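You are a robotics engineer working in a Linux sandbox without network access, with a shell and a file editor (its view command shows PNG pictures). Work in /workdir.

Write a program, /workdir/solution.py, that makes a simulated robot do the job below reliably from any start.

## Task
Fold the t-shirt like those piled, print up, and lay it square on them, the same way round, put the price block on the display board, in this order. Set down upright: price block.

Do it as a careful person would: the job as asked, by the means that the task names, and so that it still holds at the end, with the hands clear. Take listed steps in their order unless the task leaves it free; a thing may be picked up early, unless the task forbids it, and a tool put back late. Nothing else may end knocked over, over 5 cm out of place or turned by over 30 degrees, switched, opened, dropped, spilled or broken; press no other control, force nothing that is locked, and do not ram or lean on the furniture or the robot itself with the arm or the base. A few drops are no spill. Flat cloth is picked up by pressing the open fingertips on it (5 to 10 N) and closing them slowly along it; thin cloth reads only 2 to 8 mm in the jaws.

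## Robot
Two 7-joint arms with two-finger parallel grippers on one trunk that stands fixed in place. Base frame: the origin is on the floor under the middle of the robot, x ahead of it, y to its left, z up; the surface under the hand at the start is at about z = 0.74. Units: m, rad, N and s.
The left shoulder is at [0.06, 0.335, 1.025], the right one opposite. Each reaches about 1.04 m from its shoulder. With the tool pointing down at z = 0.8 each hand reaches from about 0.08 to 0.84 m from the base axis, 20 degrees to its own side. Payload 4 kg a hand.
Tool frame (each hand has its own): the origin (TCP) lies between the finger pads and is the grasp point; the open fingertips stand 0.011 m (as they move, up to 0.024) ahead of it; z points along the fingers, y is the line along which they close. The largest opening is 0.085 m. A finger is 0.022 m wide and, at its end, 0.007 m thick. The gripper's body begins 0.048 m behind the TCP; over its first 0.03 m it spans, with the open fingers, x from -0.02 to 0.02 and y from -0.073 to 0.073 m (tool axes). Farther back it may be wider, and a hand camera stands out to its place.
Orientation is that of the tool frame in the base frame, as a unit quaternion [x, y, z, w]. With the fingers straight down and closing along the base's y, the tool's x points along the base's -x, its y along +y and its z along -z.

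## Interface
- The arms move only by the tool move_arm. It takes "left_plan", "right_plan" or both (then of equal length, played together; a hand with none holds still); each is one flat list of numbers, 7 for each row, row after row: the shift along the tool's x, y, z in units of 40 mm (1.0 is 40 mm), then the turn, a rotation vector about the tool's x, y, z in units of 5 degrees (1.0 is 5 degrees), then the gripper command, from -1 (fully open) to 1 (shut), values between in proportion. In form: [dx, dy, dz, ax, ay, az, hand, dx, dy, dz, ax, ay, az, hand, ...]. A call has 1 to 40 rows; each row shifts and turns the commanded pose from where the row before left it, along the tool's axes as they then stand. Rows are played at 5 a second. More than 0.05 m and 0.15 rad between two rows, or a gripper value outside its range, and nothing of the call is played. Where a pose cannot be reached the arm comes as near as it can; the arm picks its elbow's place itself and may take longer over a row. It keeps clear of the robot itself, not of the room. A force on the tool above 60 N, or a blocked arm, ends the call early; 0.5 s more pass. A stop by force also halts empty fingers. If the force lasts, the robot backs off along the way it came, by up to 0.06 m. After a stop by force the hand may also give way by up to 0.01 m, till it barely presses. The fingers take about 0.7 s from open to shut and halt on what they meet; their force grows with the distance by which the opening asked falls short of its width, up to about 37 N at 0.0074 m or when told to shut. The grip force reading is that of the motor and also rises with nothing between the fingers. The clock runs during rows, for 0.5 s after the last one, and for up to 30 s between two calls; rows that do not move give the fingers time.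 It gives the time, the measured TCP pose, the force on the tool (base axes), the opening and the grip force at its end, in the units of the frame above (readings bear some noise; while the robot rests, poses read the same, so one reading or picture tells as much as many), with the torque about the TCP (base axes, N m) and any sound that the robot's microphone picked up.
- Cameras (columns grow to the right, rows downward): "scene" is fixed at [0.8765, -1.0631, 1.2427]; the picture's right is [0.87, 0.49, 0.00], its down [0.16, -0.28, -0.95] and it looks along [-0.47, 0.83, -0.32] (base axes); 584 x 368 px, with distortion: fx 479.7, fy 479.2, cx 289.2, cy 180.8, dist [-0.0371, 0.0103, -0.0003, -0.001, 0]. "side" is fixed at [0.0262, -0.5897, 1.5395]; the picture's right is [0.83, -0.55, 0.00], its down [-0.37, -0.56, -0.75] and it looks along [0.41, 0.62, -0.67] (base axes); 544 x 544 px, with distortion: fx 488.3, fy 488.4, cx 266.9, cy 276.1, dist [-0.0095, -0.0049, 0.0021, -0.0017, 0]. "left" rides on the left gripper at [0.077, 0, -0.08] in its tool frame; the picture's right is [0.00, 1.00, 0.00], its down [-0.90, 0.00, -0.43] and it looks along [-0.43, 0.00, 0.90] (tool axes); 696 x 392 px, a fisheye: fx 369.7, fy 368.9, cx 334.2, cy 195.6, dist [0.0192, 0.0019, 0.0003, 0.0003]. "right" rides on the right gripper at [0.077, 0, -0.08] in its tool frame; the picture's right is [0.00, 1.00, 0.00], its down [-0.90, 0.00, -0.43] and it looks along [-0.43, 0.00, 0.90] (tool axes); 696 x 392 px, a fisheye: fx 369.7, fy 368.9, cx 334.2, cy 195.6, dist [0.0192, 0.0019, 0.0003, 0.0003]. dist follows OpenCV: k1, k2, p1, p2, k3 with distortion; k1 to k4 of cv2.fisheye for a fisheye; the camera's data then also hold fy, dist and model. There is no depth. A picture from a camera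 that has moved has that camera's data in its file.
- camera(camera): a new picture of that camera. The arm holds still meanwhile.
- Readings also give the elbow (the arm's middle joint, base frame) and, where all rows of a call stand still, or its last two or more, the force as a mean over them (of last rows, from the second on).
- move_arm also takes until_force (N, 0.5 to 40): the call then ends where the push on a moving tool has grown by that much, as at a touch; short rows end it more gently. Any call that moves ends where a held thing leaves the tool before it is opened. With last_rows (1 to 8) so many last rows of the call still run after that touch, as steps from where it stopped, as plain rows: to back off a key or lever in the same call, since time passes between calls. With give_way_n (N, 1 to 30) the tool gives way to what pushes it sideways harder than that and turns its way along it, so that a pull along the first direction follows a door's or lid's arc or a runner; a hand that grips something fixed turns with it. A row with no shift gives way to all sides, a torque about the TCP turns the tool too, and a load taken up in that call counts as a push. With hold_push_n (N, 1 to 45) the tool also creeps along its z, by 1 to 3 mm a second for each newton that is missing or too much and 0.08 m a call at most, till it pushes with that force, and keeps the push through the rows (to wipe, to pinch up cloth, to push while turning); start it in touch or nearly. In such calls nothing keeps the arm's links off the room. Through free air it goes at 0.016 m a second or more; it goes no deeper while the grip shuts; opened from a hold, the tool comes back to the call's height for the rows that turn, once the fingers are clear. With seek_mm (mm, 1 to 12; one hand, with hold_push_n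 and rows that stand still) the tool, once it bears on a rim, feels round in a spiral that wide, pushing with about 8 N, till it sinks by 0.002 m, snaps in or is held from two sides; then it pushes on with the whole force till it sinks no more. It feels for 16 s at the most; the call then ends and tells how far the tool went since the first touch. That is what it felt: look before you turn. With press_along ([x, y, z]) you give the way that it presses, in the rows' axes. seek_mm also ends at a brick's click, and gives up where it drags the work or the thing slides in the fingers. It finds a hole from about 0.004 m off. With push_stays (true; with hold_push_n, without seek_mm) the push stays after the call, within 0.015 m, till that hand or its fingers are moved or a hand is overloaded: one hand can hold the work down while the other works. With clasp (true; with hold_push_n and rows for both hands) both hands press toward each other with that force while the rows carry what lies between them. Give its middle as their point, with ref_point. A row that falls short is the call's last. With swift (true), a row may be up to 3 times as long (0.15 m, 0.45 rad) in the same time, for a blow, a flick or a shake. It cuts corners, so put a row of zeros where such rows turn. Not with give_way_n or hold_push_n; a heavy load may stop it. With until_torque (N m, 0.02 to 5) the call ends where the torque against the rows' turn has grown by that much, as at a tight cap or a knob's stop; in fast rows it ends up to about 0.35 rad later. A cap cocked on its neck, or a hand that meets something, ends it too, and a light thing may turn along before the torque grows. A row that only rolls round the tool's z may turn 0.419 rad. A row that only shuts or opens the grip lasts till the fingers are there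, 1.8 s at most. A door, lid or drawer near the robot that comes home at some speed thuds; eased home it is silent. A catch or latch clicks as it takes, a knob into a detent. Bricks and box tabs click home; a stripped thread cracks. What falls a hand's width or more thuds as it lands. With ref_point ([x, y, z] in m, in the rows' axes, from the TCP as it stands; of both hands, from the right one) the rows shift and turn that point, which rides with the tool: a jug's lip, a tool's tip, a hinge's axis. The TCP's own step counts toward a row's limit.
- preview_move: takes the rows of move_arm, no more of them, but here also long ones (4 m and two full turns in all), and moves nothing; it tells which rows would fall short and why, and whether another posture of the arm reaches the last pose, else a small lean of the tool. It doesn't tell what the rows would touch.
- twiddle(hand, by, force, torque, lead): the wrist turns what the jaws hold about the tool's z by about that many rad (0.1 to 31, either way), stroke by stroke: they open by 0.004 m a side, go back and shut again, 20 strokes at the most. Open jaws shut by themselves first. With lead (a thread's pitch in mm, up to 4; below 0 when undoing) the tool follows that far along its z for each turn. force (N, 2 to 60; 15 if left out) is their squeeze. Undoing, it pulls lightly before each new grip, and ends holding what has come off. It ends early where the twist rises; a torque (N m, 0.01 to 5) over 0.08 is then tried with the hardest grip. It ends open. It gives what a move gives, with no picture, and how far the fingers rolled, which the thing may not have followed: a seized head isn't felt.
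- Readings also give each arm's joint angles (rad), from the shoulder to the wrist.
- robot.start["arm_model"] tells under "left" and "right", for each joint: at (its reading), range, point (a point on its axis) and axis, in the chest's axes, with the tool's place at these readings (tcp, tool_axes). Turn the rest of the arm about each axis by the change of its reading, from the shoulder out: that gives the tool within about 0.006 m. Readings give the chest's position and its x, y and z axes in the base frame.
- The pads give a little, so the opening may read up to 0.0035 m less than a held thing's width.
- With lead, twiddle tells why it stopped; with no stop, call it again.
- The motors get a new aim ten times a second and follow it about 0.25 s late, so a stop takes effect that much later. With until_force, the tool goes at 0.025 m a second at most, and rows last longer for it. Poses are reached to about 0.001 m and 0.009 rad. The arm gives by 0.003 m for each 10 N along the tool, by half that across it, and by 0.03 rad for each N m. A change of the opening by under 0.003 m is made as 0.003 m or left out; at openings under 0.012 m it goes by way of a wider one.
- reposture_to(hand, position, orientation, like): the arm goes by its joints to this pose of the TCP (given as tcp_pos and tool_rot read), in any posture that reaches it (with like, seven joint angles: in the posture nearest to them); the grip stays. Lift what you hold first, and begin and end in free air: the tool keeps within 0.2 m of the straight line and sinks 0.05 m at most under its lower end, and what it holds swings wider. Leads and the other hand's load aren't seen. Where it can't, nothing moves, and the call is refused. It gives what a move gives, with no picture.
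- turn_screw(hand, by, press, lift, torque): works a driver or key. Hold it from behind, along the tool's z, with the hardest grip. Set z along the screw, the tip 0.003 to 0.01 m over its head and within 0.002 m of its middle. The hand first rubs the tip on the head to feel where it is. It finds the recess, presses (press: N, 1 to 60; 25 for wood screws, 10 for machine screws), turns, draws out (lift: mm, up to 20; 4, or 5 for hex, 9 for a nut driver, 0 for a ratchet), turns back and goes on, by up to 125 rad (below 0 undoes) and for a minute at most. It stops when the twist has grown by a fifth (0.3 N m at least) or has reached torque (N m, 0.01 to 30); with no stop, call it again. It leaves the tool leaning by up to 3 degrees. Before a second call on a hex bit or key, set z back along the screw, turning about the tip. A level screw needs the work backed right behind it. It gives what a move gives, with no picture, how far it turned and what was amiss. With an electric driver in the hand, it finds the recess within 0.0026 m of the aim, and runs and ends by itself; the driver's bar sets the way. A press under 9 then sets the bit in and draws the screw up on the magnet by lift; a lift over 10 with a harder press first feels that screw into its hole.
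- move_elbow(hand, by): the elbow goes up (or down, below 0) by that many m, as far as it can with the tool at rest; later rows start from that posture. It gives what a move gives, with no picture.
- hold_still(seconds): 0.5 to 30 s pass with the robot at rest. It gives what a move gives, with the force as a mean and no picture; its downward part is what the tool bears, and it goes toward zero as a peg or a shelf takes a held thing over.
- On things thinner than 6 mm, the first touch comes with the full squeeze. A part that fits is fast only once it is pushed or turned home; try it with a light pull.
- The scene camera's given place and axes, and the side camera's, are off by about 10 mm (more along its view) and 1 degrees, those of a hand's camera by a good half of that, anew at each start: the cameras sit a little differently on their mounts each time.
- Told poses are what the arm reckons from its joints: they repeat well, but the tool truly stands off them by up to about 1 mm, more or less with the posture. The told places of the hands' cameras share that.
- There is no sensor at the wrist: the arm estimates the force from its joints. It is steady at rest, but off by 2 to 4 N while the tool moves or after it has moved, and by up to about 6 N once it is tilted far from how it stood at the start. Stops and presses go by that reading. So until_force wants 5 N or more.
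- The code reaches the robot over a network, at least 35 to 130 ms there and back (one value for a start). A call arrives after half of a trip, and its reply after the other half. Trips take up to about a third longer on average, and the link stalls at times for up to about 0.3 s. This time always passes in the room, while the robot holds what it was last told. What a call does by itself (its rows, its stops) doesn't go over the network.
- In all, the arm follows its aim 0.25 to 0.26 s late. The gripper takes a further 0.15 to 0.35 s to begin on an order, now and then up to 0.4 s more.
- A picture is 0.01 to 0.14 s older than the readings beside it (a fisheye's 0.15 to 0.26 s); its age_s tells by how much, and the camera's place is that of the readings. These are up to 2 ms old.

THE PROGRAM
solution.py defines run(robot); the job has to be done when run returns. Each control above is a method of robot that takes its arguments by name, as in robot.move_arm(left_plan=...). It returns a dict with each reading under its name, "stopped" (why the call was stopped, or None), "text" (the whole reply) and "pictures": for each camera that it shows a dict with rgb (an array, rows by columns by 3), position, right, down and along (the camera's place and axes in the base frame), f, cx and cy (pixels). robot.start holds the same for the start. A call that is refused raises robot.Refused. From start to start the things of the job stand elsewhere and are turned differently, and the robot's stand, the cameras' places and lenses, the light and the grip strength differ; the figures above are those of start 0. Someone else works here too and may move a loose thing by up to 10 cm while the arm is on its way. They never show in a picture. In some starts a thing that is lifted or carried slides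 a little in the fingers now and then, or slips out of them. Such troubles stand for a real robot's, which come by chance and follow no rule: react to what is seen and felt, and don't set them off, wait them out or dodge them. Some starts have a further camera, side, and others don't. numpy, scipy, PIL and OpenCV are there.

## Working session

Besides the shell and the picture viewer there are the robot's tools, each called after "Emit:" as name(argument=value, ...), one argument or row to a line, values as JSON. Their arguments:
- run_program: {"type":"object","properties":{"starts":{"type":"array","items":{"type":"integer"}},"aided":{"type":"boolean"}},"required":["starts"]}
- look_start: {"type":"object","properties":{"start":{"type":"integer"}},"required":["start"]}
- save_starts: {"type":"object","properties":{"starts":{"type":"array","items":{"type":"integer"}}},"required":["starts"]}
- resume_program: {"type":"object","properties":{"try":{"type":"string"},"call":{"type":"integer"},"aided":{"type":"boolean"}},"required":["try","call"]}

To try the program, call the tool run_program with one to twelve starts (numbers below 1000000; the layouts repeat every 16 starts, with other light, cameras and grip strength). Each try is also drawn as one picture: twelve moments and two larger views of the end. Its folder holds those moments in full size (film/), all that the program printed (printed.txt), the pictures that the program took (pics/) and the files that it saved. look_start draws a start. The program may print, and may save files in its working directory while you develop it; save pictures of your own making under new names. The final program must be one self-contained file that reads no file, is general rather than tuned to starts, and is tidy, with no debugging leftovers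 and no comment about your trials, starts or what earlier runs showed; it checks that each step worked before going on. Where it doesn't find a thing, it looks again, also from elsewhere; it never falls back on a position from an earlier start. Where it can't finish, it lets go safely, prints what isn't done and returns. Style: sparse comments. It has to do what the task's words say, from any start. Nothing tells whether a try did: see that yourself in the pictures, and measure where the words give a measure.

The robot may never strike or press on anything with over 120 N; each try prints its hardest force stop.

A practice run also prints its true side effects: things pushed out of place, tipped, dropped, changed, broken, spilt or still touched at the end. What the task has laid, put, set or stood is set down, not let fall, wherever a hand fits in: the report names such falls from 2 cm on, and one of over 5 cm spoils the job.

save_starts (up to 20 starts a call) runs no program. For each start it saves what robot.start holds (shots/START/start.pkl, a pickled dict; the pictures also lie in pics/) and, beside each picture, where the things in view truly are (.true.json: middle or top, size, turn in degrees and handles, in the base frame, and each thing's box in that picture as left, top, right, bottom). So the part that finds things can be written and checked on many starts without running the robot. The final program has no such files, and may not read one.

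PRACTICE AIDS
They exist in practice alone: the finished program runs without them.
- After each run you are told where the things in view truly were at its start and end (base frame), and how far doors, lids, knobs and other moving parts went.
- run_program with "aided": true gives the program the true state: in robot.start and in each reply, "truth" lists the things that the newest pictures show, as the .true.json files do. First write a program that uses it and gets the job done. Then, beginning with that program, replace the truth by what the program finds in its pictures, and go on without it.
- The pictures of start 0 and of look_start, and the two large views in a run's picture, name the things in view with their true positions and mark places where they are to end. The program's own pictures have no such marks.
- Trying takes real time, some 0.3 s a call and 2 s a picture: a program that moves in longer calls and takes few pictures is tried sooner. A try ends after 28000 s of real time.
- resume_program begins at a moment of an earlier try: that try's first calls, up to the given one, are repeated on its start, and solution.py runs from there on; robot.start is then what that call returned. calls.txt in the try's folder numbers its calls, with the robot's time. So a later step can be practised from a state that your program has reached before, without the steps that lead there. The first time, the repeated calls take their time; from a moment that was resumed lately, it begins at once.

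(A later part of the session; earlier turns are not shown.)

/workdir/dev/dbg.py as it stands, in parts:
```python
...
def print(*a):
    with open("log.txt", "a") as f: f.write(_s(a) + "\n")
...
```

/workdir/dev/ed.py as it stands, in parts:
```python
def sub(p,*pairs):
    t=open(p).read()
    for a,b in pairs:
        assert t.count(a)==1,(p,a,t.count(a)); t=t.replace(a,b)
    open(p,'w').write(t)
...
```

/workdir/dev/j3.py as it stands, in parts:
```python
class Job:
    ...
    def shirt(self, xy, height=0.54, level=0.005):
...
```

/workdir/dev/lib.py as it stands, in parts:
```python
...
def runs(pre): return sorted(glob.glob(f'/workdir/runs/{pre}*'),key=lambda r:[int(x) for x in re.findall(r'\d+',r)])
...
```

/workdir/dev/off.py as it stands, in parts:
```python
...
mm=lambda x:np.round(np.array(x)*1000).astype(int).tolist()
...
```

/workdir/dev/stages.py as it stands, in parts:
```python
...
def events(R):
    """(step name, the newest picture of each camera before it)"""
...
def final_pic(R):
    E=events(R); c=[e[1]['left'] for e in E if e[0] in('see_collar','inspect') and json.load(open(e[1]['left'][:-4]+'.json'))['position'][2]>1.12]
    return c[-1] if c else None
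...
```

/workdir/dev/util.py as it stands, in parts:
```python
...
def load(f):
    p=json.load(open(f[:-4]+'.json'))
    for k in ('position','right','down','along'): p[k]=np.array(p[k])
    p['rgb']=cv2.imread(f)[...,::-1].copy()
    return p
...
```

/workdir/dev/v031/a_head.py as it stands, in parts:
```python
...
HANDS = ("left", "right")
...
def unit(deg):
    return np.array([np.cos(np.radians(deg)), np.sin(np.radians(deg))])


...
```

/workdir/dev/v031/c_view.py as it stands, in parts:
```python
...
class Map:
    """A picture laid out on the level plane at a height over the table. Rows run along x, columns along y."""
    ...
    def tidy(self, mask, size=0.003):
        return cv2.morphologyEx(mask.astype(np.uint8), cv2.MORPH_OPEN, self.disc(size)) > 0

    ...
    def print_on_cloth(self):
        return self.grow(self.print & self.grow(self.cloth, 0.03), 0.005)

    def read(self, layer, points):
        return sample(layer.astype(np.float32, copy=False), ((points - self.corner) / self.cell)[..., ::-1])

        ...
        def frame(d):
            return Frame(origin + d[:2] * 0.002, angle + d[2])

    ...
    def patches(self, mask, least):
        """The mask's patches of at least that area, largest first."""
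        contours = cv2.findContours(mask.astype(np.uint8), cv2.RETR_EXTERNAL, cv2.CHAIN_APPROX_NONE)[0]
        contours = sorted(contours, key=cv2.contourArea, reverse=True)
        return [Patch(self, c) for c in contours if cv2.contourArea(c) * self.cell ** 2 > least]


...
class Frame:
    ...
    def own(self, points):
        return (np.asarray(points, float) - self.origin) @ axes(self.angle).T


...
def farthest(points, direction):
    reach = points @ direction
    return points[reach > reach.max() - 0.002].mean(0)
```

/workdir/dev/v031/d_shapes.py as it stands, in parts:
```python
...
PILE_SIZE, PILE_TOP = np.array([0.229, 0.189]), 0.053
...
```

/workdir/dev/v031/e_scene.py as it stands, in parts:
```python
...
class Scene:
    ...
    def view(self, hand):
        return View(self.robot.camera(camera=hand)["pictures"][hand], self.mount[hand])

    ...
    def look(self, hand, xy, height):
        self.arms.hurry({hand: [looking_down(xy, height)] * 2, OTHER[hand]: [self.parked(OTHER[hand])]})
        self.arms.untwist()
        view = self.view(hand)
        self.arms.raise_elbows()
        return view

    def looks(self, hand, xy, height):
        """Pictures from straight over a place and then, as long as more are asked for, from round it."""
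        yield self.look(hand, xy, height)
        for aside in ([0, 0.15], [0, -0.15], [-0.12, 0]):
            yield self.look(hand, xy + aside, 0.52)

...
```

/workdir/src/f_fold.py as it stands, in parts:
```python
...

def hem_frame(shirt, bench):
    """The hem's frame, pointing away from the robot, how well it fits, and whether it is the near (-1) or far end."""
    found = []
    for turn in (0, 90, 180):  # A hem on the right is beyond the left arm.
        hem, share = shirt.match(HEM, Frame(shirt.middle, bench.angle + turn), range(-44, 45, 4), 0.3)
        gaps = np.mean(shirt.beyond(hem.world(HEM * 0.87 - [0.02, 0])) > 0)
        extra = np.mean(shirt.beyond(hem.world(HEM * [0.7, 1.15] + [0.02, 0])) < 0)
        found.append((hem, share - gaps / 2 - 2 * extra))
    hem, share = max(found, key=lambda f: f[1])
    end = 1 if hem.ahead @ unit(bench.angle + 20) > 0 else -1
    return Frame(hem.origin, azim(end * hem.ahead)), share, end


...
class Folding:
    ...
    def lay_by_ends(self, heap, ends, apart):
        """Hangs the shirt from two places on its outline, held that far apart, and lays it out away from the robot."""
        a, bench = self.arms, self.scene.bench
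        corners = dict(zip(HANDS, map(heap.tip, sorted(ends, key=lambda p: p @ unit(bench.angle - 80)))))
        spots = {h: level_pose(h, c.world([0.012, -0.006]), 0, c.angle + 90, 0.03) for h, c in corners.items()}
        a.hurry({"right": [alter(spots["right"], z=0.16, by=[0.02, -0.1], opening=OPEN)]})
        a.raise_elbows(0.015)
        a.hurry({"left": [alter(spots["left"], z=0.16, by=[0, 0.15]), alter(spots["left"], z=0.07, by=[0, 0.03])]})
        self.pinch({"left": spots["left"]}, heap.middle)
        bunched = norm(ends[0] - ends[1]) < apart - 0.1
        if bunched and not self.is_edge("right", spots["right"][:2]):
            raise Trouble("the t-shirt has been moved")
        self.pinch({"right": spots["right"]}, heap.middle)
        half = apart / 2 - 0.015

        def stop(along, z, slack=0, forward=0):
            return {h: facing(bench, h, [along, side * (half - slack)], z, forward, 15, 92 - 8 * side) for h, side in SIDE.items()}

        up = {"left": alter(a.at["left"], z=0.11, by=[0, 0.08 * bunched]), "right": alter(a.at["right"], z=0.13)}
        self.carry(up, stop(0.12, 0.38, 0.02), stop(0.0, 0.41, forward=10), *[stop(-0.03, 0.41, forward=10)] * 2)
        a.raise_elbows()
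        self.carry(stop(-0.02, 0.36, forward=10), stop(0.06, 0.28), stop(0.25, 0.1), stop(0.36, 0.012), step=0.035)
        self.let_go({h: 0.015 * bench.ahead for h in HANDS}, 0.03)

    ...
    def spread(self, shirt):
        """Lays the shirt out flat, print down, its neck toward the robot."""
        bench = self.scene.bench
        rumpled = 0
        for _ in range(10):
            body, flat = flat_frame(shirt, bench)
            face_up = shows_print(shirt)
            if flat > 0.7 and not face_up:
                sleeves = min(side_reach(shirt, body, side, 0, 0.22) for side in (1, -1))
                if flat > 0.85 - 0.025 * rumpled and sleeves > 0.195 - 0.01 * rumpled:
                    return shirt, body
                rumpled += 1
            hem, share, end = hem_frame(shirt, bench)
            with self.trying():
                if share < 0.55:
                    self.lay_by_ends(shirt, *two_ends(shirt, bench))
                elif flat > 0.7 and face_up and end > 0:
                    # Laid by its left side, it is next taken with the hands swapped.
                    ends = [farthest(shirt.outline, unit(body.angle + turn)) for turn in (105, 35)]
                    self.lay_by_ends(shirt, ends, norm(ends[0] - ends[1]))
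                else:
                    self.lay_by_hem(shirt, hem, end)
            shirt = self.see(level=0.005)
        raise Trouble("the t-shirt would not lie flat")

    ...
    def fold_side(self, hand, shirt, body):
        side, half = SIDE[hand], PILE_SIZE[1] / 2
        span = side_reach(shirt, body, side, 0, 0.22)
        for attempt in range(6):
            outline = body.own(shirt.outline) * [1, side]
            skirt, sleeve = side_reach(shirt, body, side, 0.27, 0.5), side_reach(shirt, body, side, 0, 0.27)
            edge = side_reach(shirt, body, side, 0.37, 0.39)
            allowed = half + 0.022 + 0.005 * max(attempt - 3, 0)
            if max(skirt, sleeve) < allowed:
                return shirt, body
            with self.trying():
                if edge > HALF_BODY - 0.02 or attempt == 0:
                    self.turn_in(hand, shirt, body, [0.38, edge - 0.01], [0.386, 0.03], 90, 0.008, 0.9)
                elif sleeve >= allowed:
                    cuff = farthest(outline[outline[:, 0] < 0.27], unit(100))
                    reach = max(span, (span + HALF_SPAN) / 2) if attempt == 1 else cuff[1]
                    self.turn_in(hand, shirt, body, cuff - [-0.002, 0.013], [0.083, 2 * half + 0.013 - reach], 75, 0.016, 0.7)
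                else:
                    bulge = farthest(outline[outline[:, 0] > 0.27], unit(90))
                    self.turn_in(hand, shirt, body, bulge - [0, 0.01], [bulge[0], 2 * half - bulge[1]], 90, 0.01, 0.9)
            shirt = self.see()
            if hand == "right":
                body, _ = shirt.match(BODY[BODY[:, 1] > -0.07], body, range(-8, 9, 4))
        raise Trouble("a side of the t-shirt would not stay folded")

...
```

View /tmp/m1.jpg

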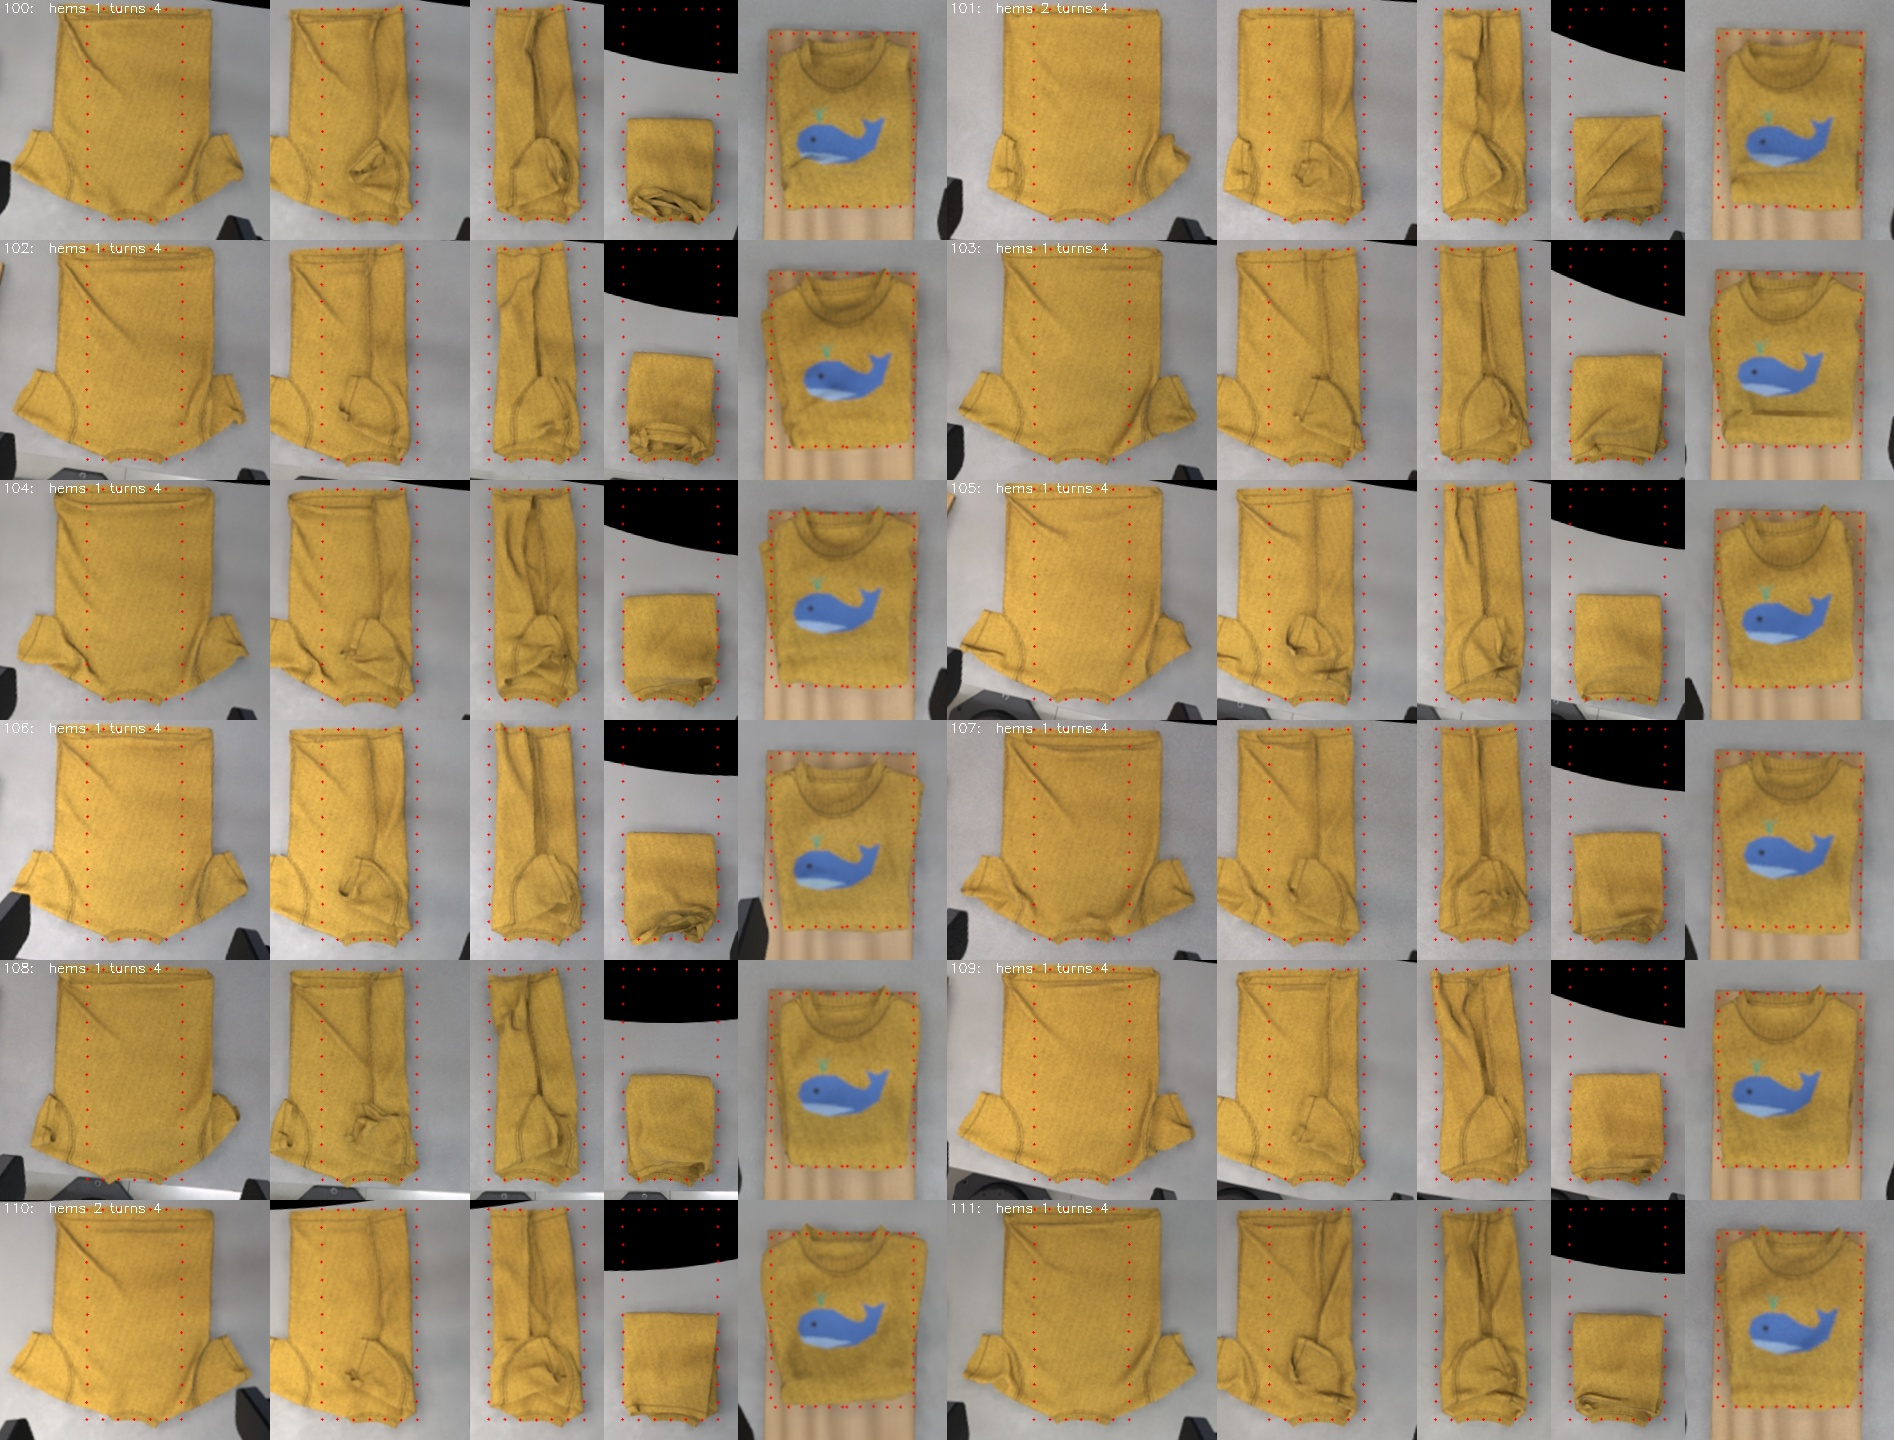

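```bash
cd /workdir && python3 - <<'E'
import cv2, glob, numpy as np
r='runs/032_start110/pics/'
ims=[cv2.resize(cv2.imread(glob.glob(r+'%03d_*.png'%n)[0]),(464,261)) for n in (88,94,103,111,124,135,148,163,172,186,190,206)]
cv2.imwrite('/tmp/m4.jpg',np.vstack([np.hstack(ims[i:i+3]) for i in (0,3,6,9)]))
E
```

```text
(no output)
```

View /tmp/m4.jpg

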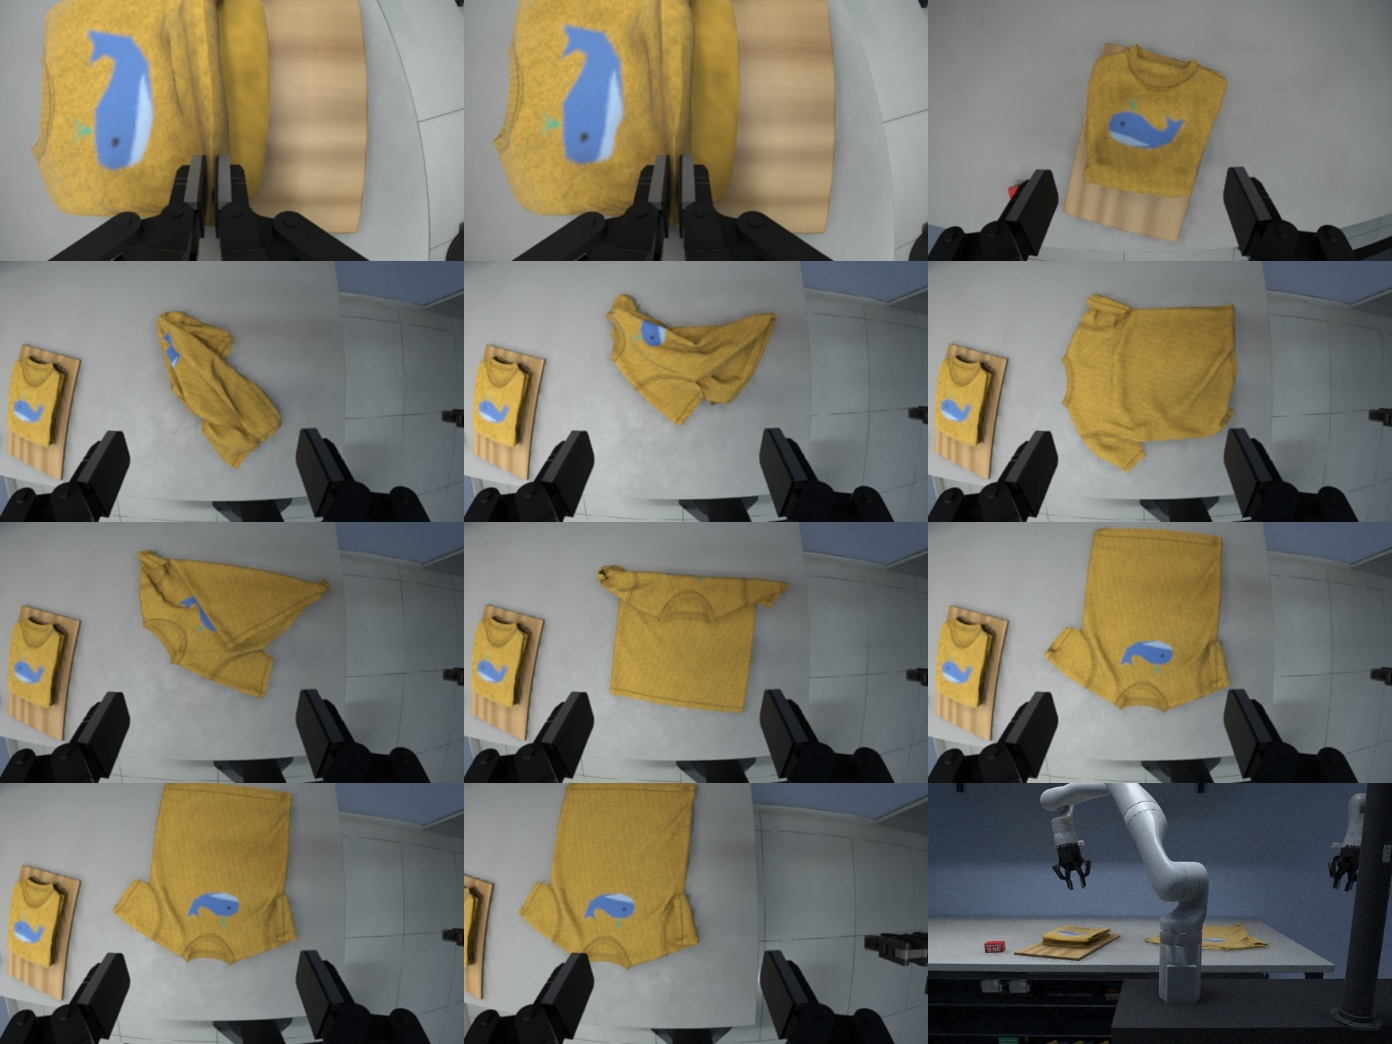

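```bash
cd /workdir && for n in 026 027 028 029; do echo == $n; python3 dev/tab.py $n 2>/dev/null | cut -c1-170; done; cat dev/tab.py; grep -n -A22 "def take_back" dev/v026/f_fold.py dev/v025/f_fold.py | head -60; nproc
```

```text
== 026
72 h1t4 hemW 145 L [204,207] W [172,163] w 5.6/11.2 5.6/6.4 col [122,-14] [126,-18] [109,-7] box [-118,-94] [114,98] [233,192] 0.83 [T]
73 h1t4 hemW 153 L [198,208] W [182,170] w 5.6/6.8 5.2/6.4 col [123,-1] [115,-1] box [-119,-100] [121,95] [240,195] 0.86 [T]
74 h1t4 hemW 150 L [210,206] W [181,175] w 6.4/7.7 5.9/7.3 col [113,0] [106,1] box [-120,-95] [116,96] [236,191] 0.87 [T]
75 h1t4 hemW 149 L [207,218] W [191,177] w 5.3/6.5 4.8/6.0 col [127,-15] [131,8] [116,-4] box [-119,-95] [122,97] [241,192] 0.88 [T]
76 h1t4 hemW 159 L [199,204] W [187,172] w 6.8/7.6 6.1/6.8 col [122,-18] [119,1] [100,7] box [-126,-85] [110,105] [235,190] 0.88 [T]
77 h1t4 hemW 152 L [209,210] W [174,174] IndexError(listindexoutofrange)
78 h1t4 hemW 160 L [204,208] W [178,186] w 5.6/7.2 5.2/6.5 col [122,-22] [114,-5] [108,-5] box [-117,-98] [115,100] [233,198] 0.88 [T]
79 h1t4 hemW 152 L [208,213] W [181,176] w 6.5/6.8 5.9/6.5 col [115,5] [105,7] box [-120,-97] [113,87] [233,185] 0.89 [T]
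80 h1t4 hemW 162 L [200,213] W [183,176] w 8.1/8.4 7.1/6.8 col [119,-25] [123,-6] [111,-1] box [-112,-94] [115,105] [227,198] 0.86 [T]
81 h1t4 hemW 135 L [204,217] W [169,163] w 6.1/7.6 5.8/6.5 col [128,-15] [129,-7] [115,-3] box [-121,-87] [122,96] [243,183] 0.89 [T]
82 h1t4 hemW 143 L [201,213] W [173,168] w 6.8/7.2 6.0/6.4 col [117,-21] [122,8] [105,-1] box [-123,-85] [114,108] [237,192] 0.87 [T]
83 h2t4 hemW 140 L [207,204] W [168,161] w 8.1/8.4 6.8/7.1 col [120,-18] [114,6] [105,11] box [-122,-88] [116,94] [238,182] 0.85 [T]
== 027
77 FileNotFoundError(2,Nosuchfileordirectory)
== 028
32 h12t4 hemW 159 L [201,211] W [181,168] w 5.9/7.2 2.0 2.9 2.9/2.0 2.0 2.9/5.6 2.3/4.3 2.0/2.3 2.0/3.2 2.3/5.6 2.3/5.2 2.3/3.2 2.9/1.6 2.0 2.0/4.3 4.9/2.0 4.9/5.2 2.0/2.
33 h8t0 IndexError(listindexoutofrange)
34 h14t4 hemW 144 L [202,205] W [171,171] w 6.1/6.7 2.9 4.0/4.0 2.9 2.9/1.9 1.9/2.4 1.9 2.9/2.9 1.9 1.9/1.9 3.2/4.0 2.9/2.9 3.2 3.2/2.4 1.6/4.0 2.4/3.5 4.0/5.6 1.9/2.9 1.
35 h4t0 IndexError(listindexoutofrange)
36 h14t4 hemW 157 L [204,206] W [180,178] w 6.5/8.4 1.9 4.0/1.9 1.9/4.7 3.1/5.3 4.0/4.7 4.3/4.7 5.3/4.3 5.3/4.3 4.7/5.3 4.3/4.7 5.9/4.3 5.9/4.3 5.6/5.3 1.9 4.7/2.5 4.7/2.
37 h3t0 IndexError(listindexoutofrange)
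39 h15t0 IndexError(listindexoutofrange)
41 h3t0 IndexError(listindexoutofrange)
44 h24t4 hemW 155 L [208,215] W [172,175] w 6.2/6.6 2.3 4.3/2.3 4.3/3.5 4.7/2.0 4.3/2.3 2.0/4.3 2.3/2.3 3.1/3.5 2.0/4.7 2.3/4.7 3.5/2.7 4.3/3.5 4.7/3.5 2.0 2.3 2.3/1.6 2.
45 h2t0 IndexError(listindexoutofrange)
46 h24t4 hemW 150 L [204,206] W [176,170] w 7.6/7.2 2.4 3.6/4.8 4.8/4.8 1.6/2.7 3.2/3.6 2.0/2.0 3.2/2.0 3.6/3.2 4.0/2.4 2.4/2.4 4.8/3.2 2.4/2.0 4.4/1.6 2.0 3.6 3.6/3.2 4.
47 h2t0 IndexError(listindexoutofrange)
== 029
84 h1t4 hemW 167 L [206,205] W [190,183] w 8.4/6.9 8.0/6.0 col [116,21] [120,11] [104,1] box [-122,-105] [111,86] [233,191] 0.88 [T]
85 h1t4 hemW 162 L [207,212] W [173,187] w 7.6/6.9 6.9/5.9 col [133,-6] [114,13] box [-120,-90] [122,98] [242,188] 0.91 [T]
86 h1t4 hemW 164 L [204,196] W [182,181] w 6.9/7.6 6.4/5.6 col [113,4] [106,2] box [-114,-89] [115,106] [230,194] 0.88 [T]
87 h1t4 hemW 147 L [203,205] W [178,172] w 6.3/5.9 5.9/5.6 col [116,-3] [108,-3] box [-119,-90] [115,94] [234,184] 0.88 [T]
88 h1t4 hemW 152 L [211,219] W [169,175] w 6.6/7.4 6.2/6.2 col [131,-20] [125,5] [117,9] box [-118,-89] [123,99] [240,188] 0.88 [T]
89 h1t4 hemW 150 L [201,208] W [175,168] w 6.8/9.1 6.5/7.6 col [114,2] [98,2] box [-128,-85] [103,92] [231,177] 0.88 [T]
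91 h1t4 hemW 152 L [200,204] W [185,182] w 7.6/8.5 6.9/7.6 col [107,4] [104,2] box [-117,-98] [115,96] [232,193] 0.87 [T]
92 h1t4 hemW 157 L [218,210] W [182,187] w 7.3/8.1 6.5/6.7 col [120,4] [114,6] box [-120,-99] [126,101] [246,200] 0.88 [T]
93 h1t4 hemW 143 L [203,209] W [176,167] w 6.5/5.9 5.9/4.9 col [115,2] [127,3] box [-125,-91] [105,91] [230,182] 0.88 [T]
94 h1t4 hemW 150 L [203,202] W [184,177] w 6.3/7.0 5.9/6.7 col [116,8] [99,-1] box [-127,-100] [108,89] [235,189] 0.89 [T]
96 h1t4 hemW 159 L [207,213] W [183,189] w 6.7/11.1 6.5/7.3 col [111,8] [105,13] box [-115,-93] [111,93] [226,187] 0.91 [T]
98 h1t4 hemW 148 L [204,212] W [178,177] w 4.9/7.5 4.3/5.5 col [123,4] [114,6] box [-117,-95] [116,101] [233,196] 0.86 [T]
exec(open('/workdir/dev/off.py').read())
from multiprocessing import Pool
def one(R):
  out=[R.split('start')[1]]
  try:
    E=events(R); sc=scene_of(R); p=sc.pile
    out+=['h%dt%d'%(sum(e[0]=='>lay_by_hem' for e in E),sum(e[0]=='>turn_in' for e in E))]
    e=[e for e in E if e[0]=='>fold_in_half'][-1]; b=frames(e[2])[0]; st=see(sc,e[1]['any'],0.008)
    i=[j for j,e in enumerate(E) if e[0]=='>lay_on_pile'][-1]; sh=see(sc,E[i][1]['any'],0.012); b=at_neck(sh,b); s1=b.own(sh.outline)
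    out+=['hemW',mm(sum(side_reach(st,b,s,0.38,0.41) for s in(1,-1))),'L',[mm(s1[abs(s1[:,1]-y)<0.01,0].max()) for y in(0.055,-0.055)],'W',[mm(sum(side_reach(sh,b,s,x-0.02,x+0.02) for s in(1,-1))) for x in(0.06,0.18)]]
    out+=['w',*['/'.join(re.findall(r'w=(\S+)',e[2])) for e in E[i:] if e[0]=='pinch'],'/'.join(re.findall(r'w=(\S+)',[e for e in E[i:] if e[0]=='carry'][-1][2]))]
    out+=['col',*[mm(eval(re.search(r'\[.*?\]',e[2]).group(0))) for e in E[i:] if e[0]=='see_collar']]
    ch=Map(view(final_pic(R)),p.origin,0.25,PILE_TOP+0.012)
    pa=ch.patches(ch.tidy(ch.yellow,0.006),0.02)[0]; o=p.own(pa.outline)
    out+=['box',mm(o.min(0)),mm(o.max(0)),mm(np.ptp(o,axis=0)),round(pa.area/np.ptp(o,axis=0).prod(),2),[e[2].split()[1][0] for e in E if e[0]=='inspect']]
  except Exception as x: out.append(repr(x)[:60])
  return ' '.join(str(x).replace(' ','').replace("'","") for x in out)
print('\n'.join(Pool(6).map(one,sum((runs(a) for a in sys.argv[1:]),[]))))
2
```

```bash
cd /workdir && python3 - <<'E'
import json,glob
for t in json.load(open('/workdir/shots/0/pics/000_side.true.json'))['things']: print(t)
E
cat dev/off.py; cat dev/fin.py; sed -n 1,25p dev/stages.py; ls runs/032_start104; ls runs/032_start104/film
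```

```text
{'name': 'yellow t-shirt', 'centre': [0.53, -0.367, 0.772], 'corners': [[0.418, -0.35, 0.744], [0.612, -0.464, 0.748], [0.638, -0.378, 0.742], [0.432, -0.295, 0.743]], 'top_z': 0.851, 'own_corners': [[0.456, -0.396, 0.741], [0.523, -0.366, 0.741], [0.608, -0.445, 0.741], [0.454, -0.311, 0.741]], 'lies_open': 0.2, 'neck': [0.617, -0.363, 0.745], 'box': [364, 380, 509, 481]}
{'name': 'price block', 'centre': [0.403, 0.467, 0.758], 'size': [0.056, 0.03, 0.036], 'yaw': -84.0, 'tilt': 0, 'foot_top_z': [0.74, 0.776], 'box': [159, 213, 180, 236]}
{'name': 'display board', 'top': [0.376, 0.209, 0.752], 'size': [0.23, 0.08], 'yaw': -74.0}
{'name': 'folded yellow t-shirt', 'centre': [0.534, 0.253, 0.783], 'size': [0.189, 0.229, 0.021], 'yaw': -73.0, 'tilt': 0, 'foot_top_z': [0.773, 0.793], 'box': [200, 213, 302, 278]}
{'name': 'folded yellow t-shirt', 'centre': [0.536, 0.256, 0.762], 'size': [0.189, 0.229, 0.021], 'yaw': -74.0, 'tilt': 0, 'foot_top_z': [0.752, 0.773], 'box': [200, 244, 301, 283]}
{'name': 'display board', 'centre': [0.501, 0.245, 0.746], 'size': [0.23, 0.34, 0.012], 'yaw': -74.0, 'tilt': 0, 'foot_top_z': [0.74, 0.752], 'box': [162, 212, 318, 319]}
exec(open('/workdir/dev/stages.py').read().split('if __name__')[0])
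for f in ('e_scene','f_fold','g_block'): exec(open(f'/workdir/src/{f}.py').read())
mm=lambda x:np.round(np.array(x)*1000).astype(int).tolist()
def scene_of(R):
    sc=Scene.__new__(Scene); sc.bench=frame(R,'bench'); sc.board=frame(R,'board'); sc.pile=frame(R,'pile'); sc.arms=None; return sc
def see(sc,f,lev=0.005):
    v=view(f); sc.looks=lambda *a:[v]; return sc.see_shirt(v.target(),0,lev)
def truth_of(f):
    R=os.path.dirname(os.path.dirname(f)); l=[l for l in open(R+'/log.txt') if l.startswith('   pic')][shots(R).index(f)]
    m=re.search(r'(\[\[.*\]\]) (\[.*\]) (\S+) (\S+)',l)
    return (np.array(eval(m.group(1))+[eval(m.group(2))]),float(m.group(4))) if m else None
exec(open('/workdir/dev/off.py').read())
ims=[]; n=int(sys.argv[2]) if len(sys.argv)>2 else 4
for R in runs(sys.argv[1]):
    k=R.split('start')[1]
    if len(sys.argv)>3 and k not in sys.argv[3:]: continue
    f=final_pic(R)
    if not f: continue
    p=frame(R,'pile')
    im=upright(f,p,0,0.28,0.3,0.07,0.0009,[p.world(rectangle(PILE_SIZE))[::2]])
    Sc=[f for f in shots(R) if 'scene' in f]
    if Sc and os.environ.get("SC"): im=np.vstack([im,crop(Sc[-1],[*p.origin,0.8],0.16,im.shape[1],190)])
    ims.append(label(im,k))
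cv2.imwrite('/tmp/m3.jpg',grid(ims,n))
exec(open('/workdir/dev/lib.py').read())
def upright(f,F,c,W,H,level,cell,pts=()):
    m=Map(view(f),F.world([c,0]),max(W,H)/2+0.05,level,cell); im=draw(m,pts); n=im.shape[0]
    im=cv2.warpAffine(im,cv2.getRotationMatrix2D((n/2,n/2),-F.angle,1),(n,n)); w,h=int(W/cell/2),int(H/cell/2)
    return np.ascontiguousarray(im[n//2-h:n//2+h,n//2-w:n//2+w])
def events(R):
    """(step name, the newest picture of each camera before it)"""
    files=shots(R); k=0; last={}; out=[]
    for l in open(R+'/log.txt'):
        if l.startswith('   pic'):
            if k<len(files): last=dict(last,**{l.split()[2]:files[k],'any':files[k]})
            k+=1
        else: out.append((l.split()[0] if l.split() else '',last,l))
    return out
def frames(l): return [Frame(eval(m[0]),float(m[1])) for m in re.findall(r'(\[[^\[\]]*\]) (-?[\d.]+)',l)]
def label(im,t): cv2.putText(im,t,(2,12),0,0.45,(255,255,255),1); return im
def grid(ims,n):
    H,W=(max(i.shape[k] for i in ims) for k in(0,1)); ims=[np.pad(i,((0,H-i.shape[0]),(0,W-i.shape[1]),(0,0))) for i in ims]
    ims+=[ims[0]*0]*(-len(ims)%n); return np.vstack([np.hstack(ims[i:i+n]) for i in range(0,len(ims),n)])
def final_pic(R):
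    E=events(R); c=[e[1]['left'] for e in E if e[0] in('see_collar','inspect') and json.load(open(e[1]['left'][:-4]+'.json'))['position'][2]>1.12]
    return c[-1] if c else None
if __name__=='__main__':
  cell=float(sys.argv[2]) if len(sys.argv)>2 else 0.0022
  ims=[]
calls.txt
film
film.png
log.txt
pics
printed.txt
solution.py
00_0s.png
01_20s.png
02_35s.png
03_56s.png
04_75s.png
05_89s.png
06_110s.png
07_125s.png
08_152s.png
09_184s.png
10_207s.png
11_230s.png
```

```bash
cd /workdir && cat > dev/prof.py <<'E'
exec(open('/workdir/dev/off.py').read())
from multiprocessing import Pool
def prof(f,p,lev):
    ch=Map(view(f),p.origin,0.25,lev)
    pa=ch.patches(ch.tidy(ch.yellow|ch.print_on_cloth(),0.006),0.02)[0]; o=p.own(pa.outline)
    st=[o[abs(o[:,0]-x)<0.008,1] for x in(-0.085,-0.03,0.03,0.07)]
    pts=p.own(ch.xy[pa.mask]); c=pts.mean(0); h=pts.std(0)*np.sqrt(3)
    return np.array([*[s.max() for s in st],*[s.min() for s in st],*np.ptp(o,axis=0),*(2*h),*(o.max(0)-c-h),*(c-h-o.min(0))])
def one(R):
  try:
    E=events(R); p=frame(R,'pile'); f0=[e for e in E if e[0]=='board'][0][1]['left']
    return R.split('start')[1],prof(f0,p,PILE_TOP-0.008),prof(final_pic(R),p,PILE_TOP+0.012)
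  except Exception as x: return None
r=[x for x in Pool(3).map(one,sum((runs(a) for a in sys.argv[1:]),[])) if x]
def sh(v): v=mm(v); return f"L{v[:4]} R{v[4:8]} box{v[8:10]} mom{v[10:12]} out far,left{v[12:14]} near,right{v[14:]}"
for k,a,b in r: print(k,sh(b))
print('pile',sh(np.mean([x[1] for x in r],0))); print('mine',sh(np.mean([x[2] for x in r],0))); print('sd',sh(np.std([x[2] for x in r],0)))
E
python3 dev/prof.py 029 032
```

```text
84 L[79, 85, 84, 85] R[-92, -99, -104, -104] box[233, 191] mom[215, 181] out far,left[10, 4] near,right[8, 6]
85 L[86, 97, 97, 94] R[-85, -86, -89, -90] box[242, 188] mom[228, 178] out far,left[11, 7] near,right[3, 3]
86 L[90, 94, 102, 106] R[-85, -84, -89, -87] box[230, 194] mom[215, 181] out far,left[10, 10] near,right[5, 3]
87 L[81, 87, 93, 94] R[-78, -81, -89, -89] box[234, 184] mom[219, 171] out far,left[8, 6] near,right[7, 7]
88 L[81, 86, 97, 97] R[-80, -84, -88, -89] box[240, 188] mom[228, 173] out far,left[5, 10] near,right[7, 5]
89 L[86, 87, 90, 92] R[-80, -82, -81, -85] box[231, 177] mom[215, 168] out far,left[7, 4] near,right[9, 5]
91 L[81, 90, 95, 95] R[-84, -94, -98, -97] box[232, 193] mom[213, 180] out far,left[12, 8] near,right[6, 5]
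92 L[86, 95, 99, 94] R[-96, -96, -98, -97] box[246, 200] mom[227, 187] out far,left[13, 9] near,right[6, 3]
93 L[81, 84, 90, 90] R[-80, -84, -88, -91] box[230, 182] mom[216, 168] out far,left[9, 6] near,right[5, 7]
94 L[80, 81, 89, 88] R[-92, -97, -99, -95] box[235, 189] mom[218, 177] out far,left[10, 8] near,right[7, 5]
96 L[86, 91, 93, 93] R[-85, -90, -93, -93] box[226, 187] mom[213, 179] out far,left[8, 4] near,right[5, 4]
98 L[90, 91, 99, 101] R[-78, -82, -94, -93] box[233, 196] mom[219, 178] out far,left[7, 8] near,right[8, 10]
100 L[80, 85, 91, 93] R[-89, -91, -91, -91] box[231, 185] mom[216, 174] out far,left[10, 10] near,right[5, 2]
101 L[78, 82, 83, 85] R[-92, -91, -97, -98] box[233, 183] mom[215, 175] out far,left[11, 5] near,right[7, 4]
102 L[79, 91, 104, 104] R[-90, -91, -93, -96] box[235, 202] mom[219, 183] out far,left[9, 16] near,right[8, 4]
103 L[88, 97, 105, 103] R[-83, -86, -92, -97] box[227, 203] mom[214, 184] out far,left[8, 9] near,right[5, 10]
104 L[86, 98, 103, 109] R[-86, -88, -95, -93] box[238, 204] mom[223, 185] out far,left[7, 14] near,right[8, 5]
105 L[80, 85, 95, 98] R[-85, -84, -85, -85] box[239, 184] mom[218, 171] out far,left[15, 11] near,right[6, 2]
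106 L[81, 88, 96, 100] R[-87, -91, -101, -105] box[224, 206] mom[213, 184] out far,left[5, 10] near,right[6, 12]
107 L[86, 87, 93, 94] R[-80, -85, -91, -95] box[241, 189] mom[228, 174] out far,left[7, 6] near,right[6, 9]
108 L[79, 85, 90, 92] R[-84, -90, -99, -101] box[239, 194] mom[224, 177] out far,left[6, 9] near,right[8, 8]
109 L[90, 94, 100, 101] R[-80, -83, -87, -89] box[241, 191] mom[227, 178] out far,left[8, 7] near,right[6, 6]
110 L[81, 95, 106, 106] R[-95, -96, -103, -109] box[236, 217] mom[219, 195] out far,left[7, 10] near,right[9, 11]
111 L[79, 85, 93, 91] R[-88, -92, -98, -97] box[241, 194] mom[226, 177] out far,left[9, 12] near,right[7, 5]
pile L[85, 88, 90, 91] R[-85, -88, -90, -90] box[218, 182] mom[206, 174] out far,left[7, 4] near,right[4, 4]
mine L[83, 89, 95, 96] R[-86, -89, -93, -95] box[235, 193] mom[219, 178] out far,left[9, 8] near,right[7, 6]
sd L[4, 5, 6, 6] R[5, 5, 6, 6] box[6, 9] mom[5, 6] out far,left[2, 3] near,right[2, 3]
```

```bash
cd /workdir && cp -r src dev/v032 && python3 - <<'E'
import sys; sys.path.insert(0,'dev')
from ed import *
sub('src/f_fold.py',
('2 * half + 0.013 - reach','2 * half + 0.004 - reach'),
('''def hem_frame(shirt, bench):''','''def inner_side(bench):
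    """The side of the bench, left (1) or right, that both arms reach."""
    return 1 if bench.origin[1] < 0 else -1


def hem_frame(shirt, bench):'''),
('''    for turn in (0, 90, 180):  # A hem on the right is beyond the left arm.
''','''    for turn in (0, 90 * inner_side(bench), 180):
'''),
('unit(bench.angle + 20) > 0','unit(bench.angle + 20 * inner_side(bench)) > 0'),
('''        corners = dict(zip(HANDS, map(heap.tip, sorted(ends, key=lambda p: p @ unit(bench.angle - 80)))))
''','''        rightward = unit(bench.angle - 90 + 10 * inner_side(bench))
        corners = dict(zip(HANDS, map(heap.tip, sorted(ends, key=rightward.dot))))
'''),
('''                    # Laid by its left side, it is next taken with the hands swapped.
                    ends = [farthest(shirt.outline, unit(body.angle + turn)) for turn in (105, 35)]
''','''                    # Laid by its side, it is next taken with the hands swapped.
                    ends = [farthest(shirt.outline, unit(body.angle + turn * inner_side(bench))) for turn in (105, 35)]
'''))
sub('src/e_scene.py',
('''        for aside in ([0, 0.15], [0, -0.15], [-0.12, 0]):
            yield self.look(hand, xy + aside, 0.52)''','''        for aside in ([0.07, 0], [0.04, 0.15], [0.04, -0.15], [-0.12, 0]):
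            yield self.look(hand, xy + aside, max(height, 0.52))'''))
E
grep -h "^bench" runs/032_*/log.txt runs/029_*/log.txt | sort | uniq | tr '\n' ' '; dev/build.sh && python3 dev/fake.py 33 | tail -2
```

```text
bench [0.39, -0.138] 5.6 bench [0.39, -0.139] 5.6 bench [0.39, -0.145] 5.8 bench [0.39, -0.214] 8.6 bench [0.39, -0.218] 8.8 bench [0.39, -0.234] 9.4 bench [0.39, -0.238] 9.6 bench [0.39, -0.259] 10.4 bench [0.39, -0.259] 10.5 bench [0.39, -0.268] 10.8 bench [0.39, -0.271] 10.9 bench [0.39, -0.294] 11.9 bench [0.39, -0.301] 12.1 bench [0.39, -0.368] 13.0 bench [0.39, -0.372] 13.0 bench [0.39, 0.193] -7.8 bench [0.39, 0.195] -7.9 bench [0.415, -0.146] 5.9 bench [0.416, -0.146] 5.9 bench [0.433, -0.279] 11.2 bench [0.434, -0.281] 11.3 bench [0.473, -0.204] 8.2 bench [0.475, -0.204] 8.2 END real 36
```

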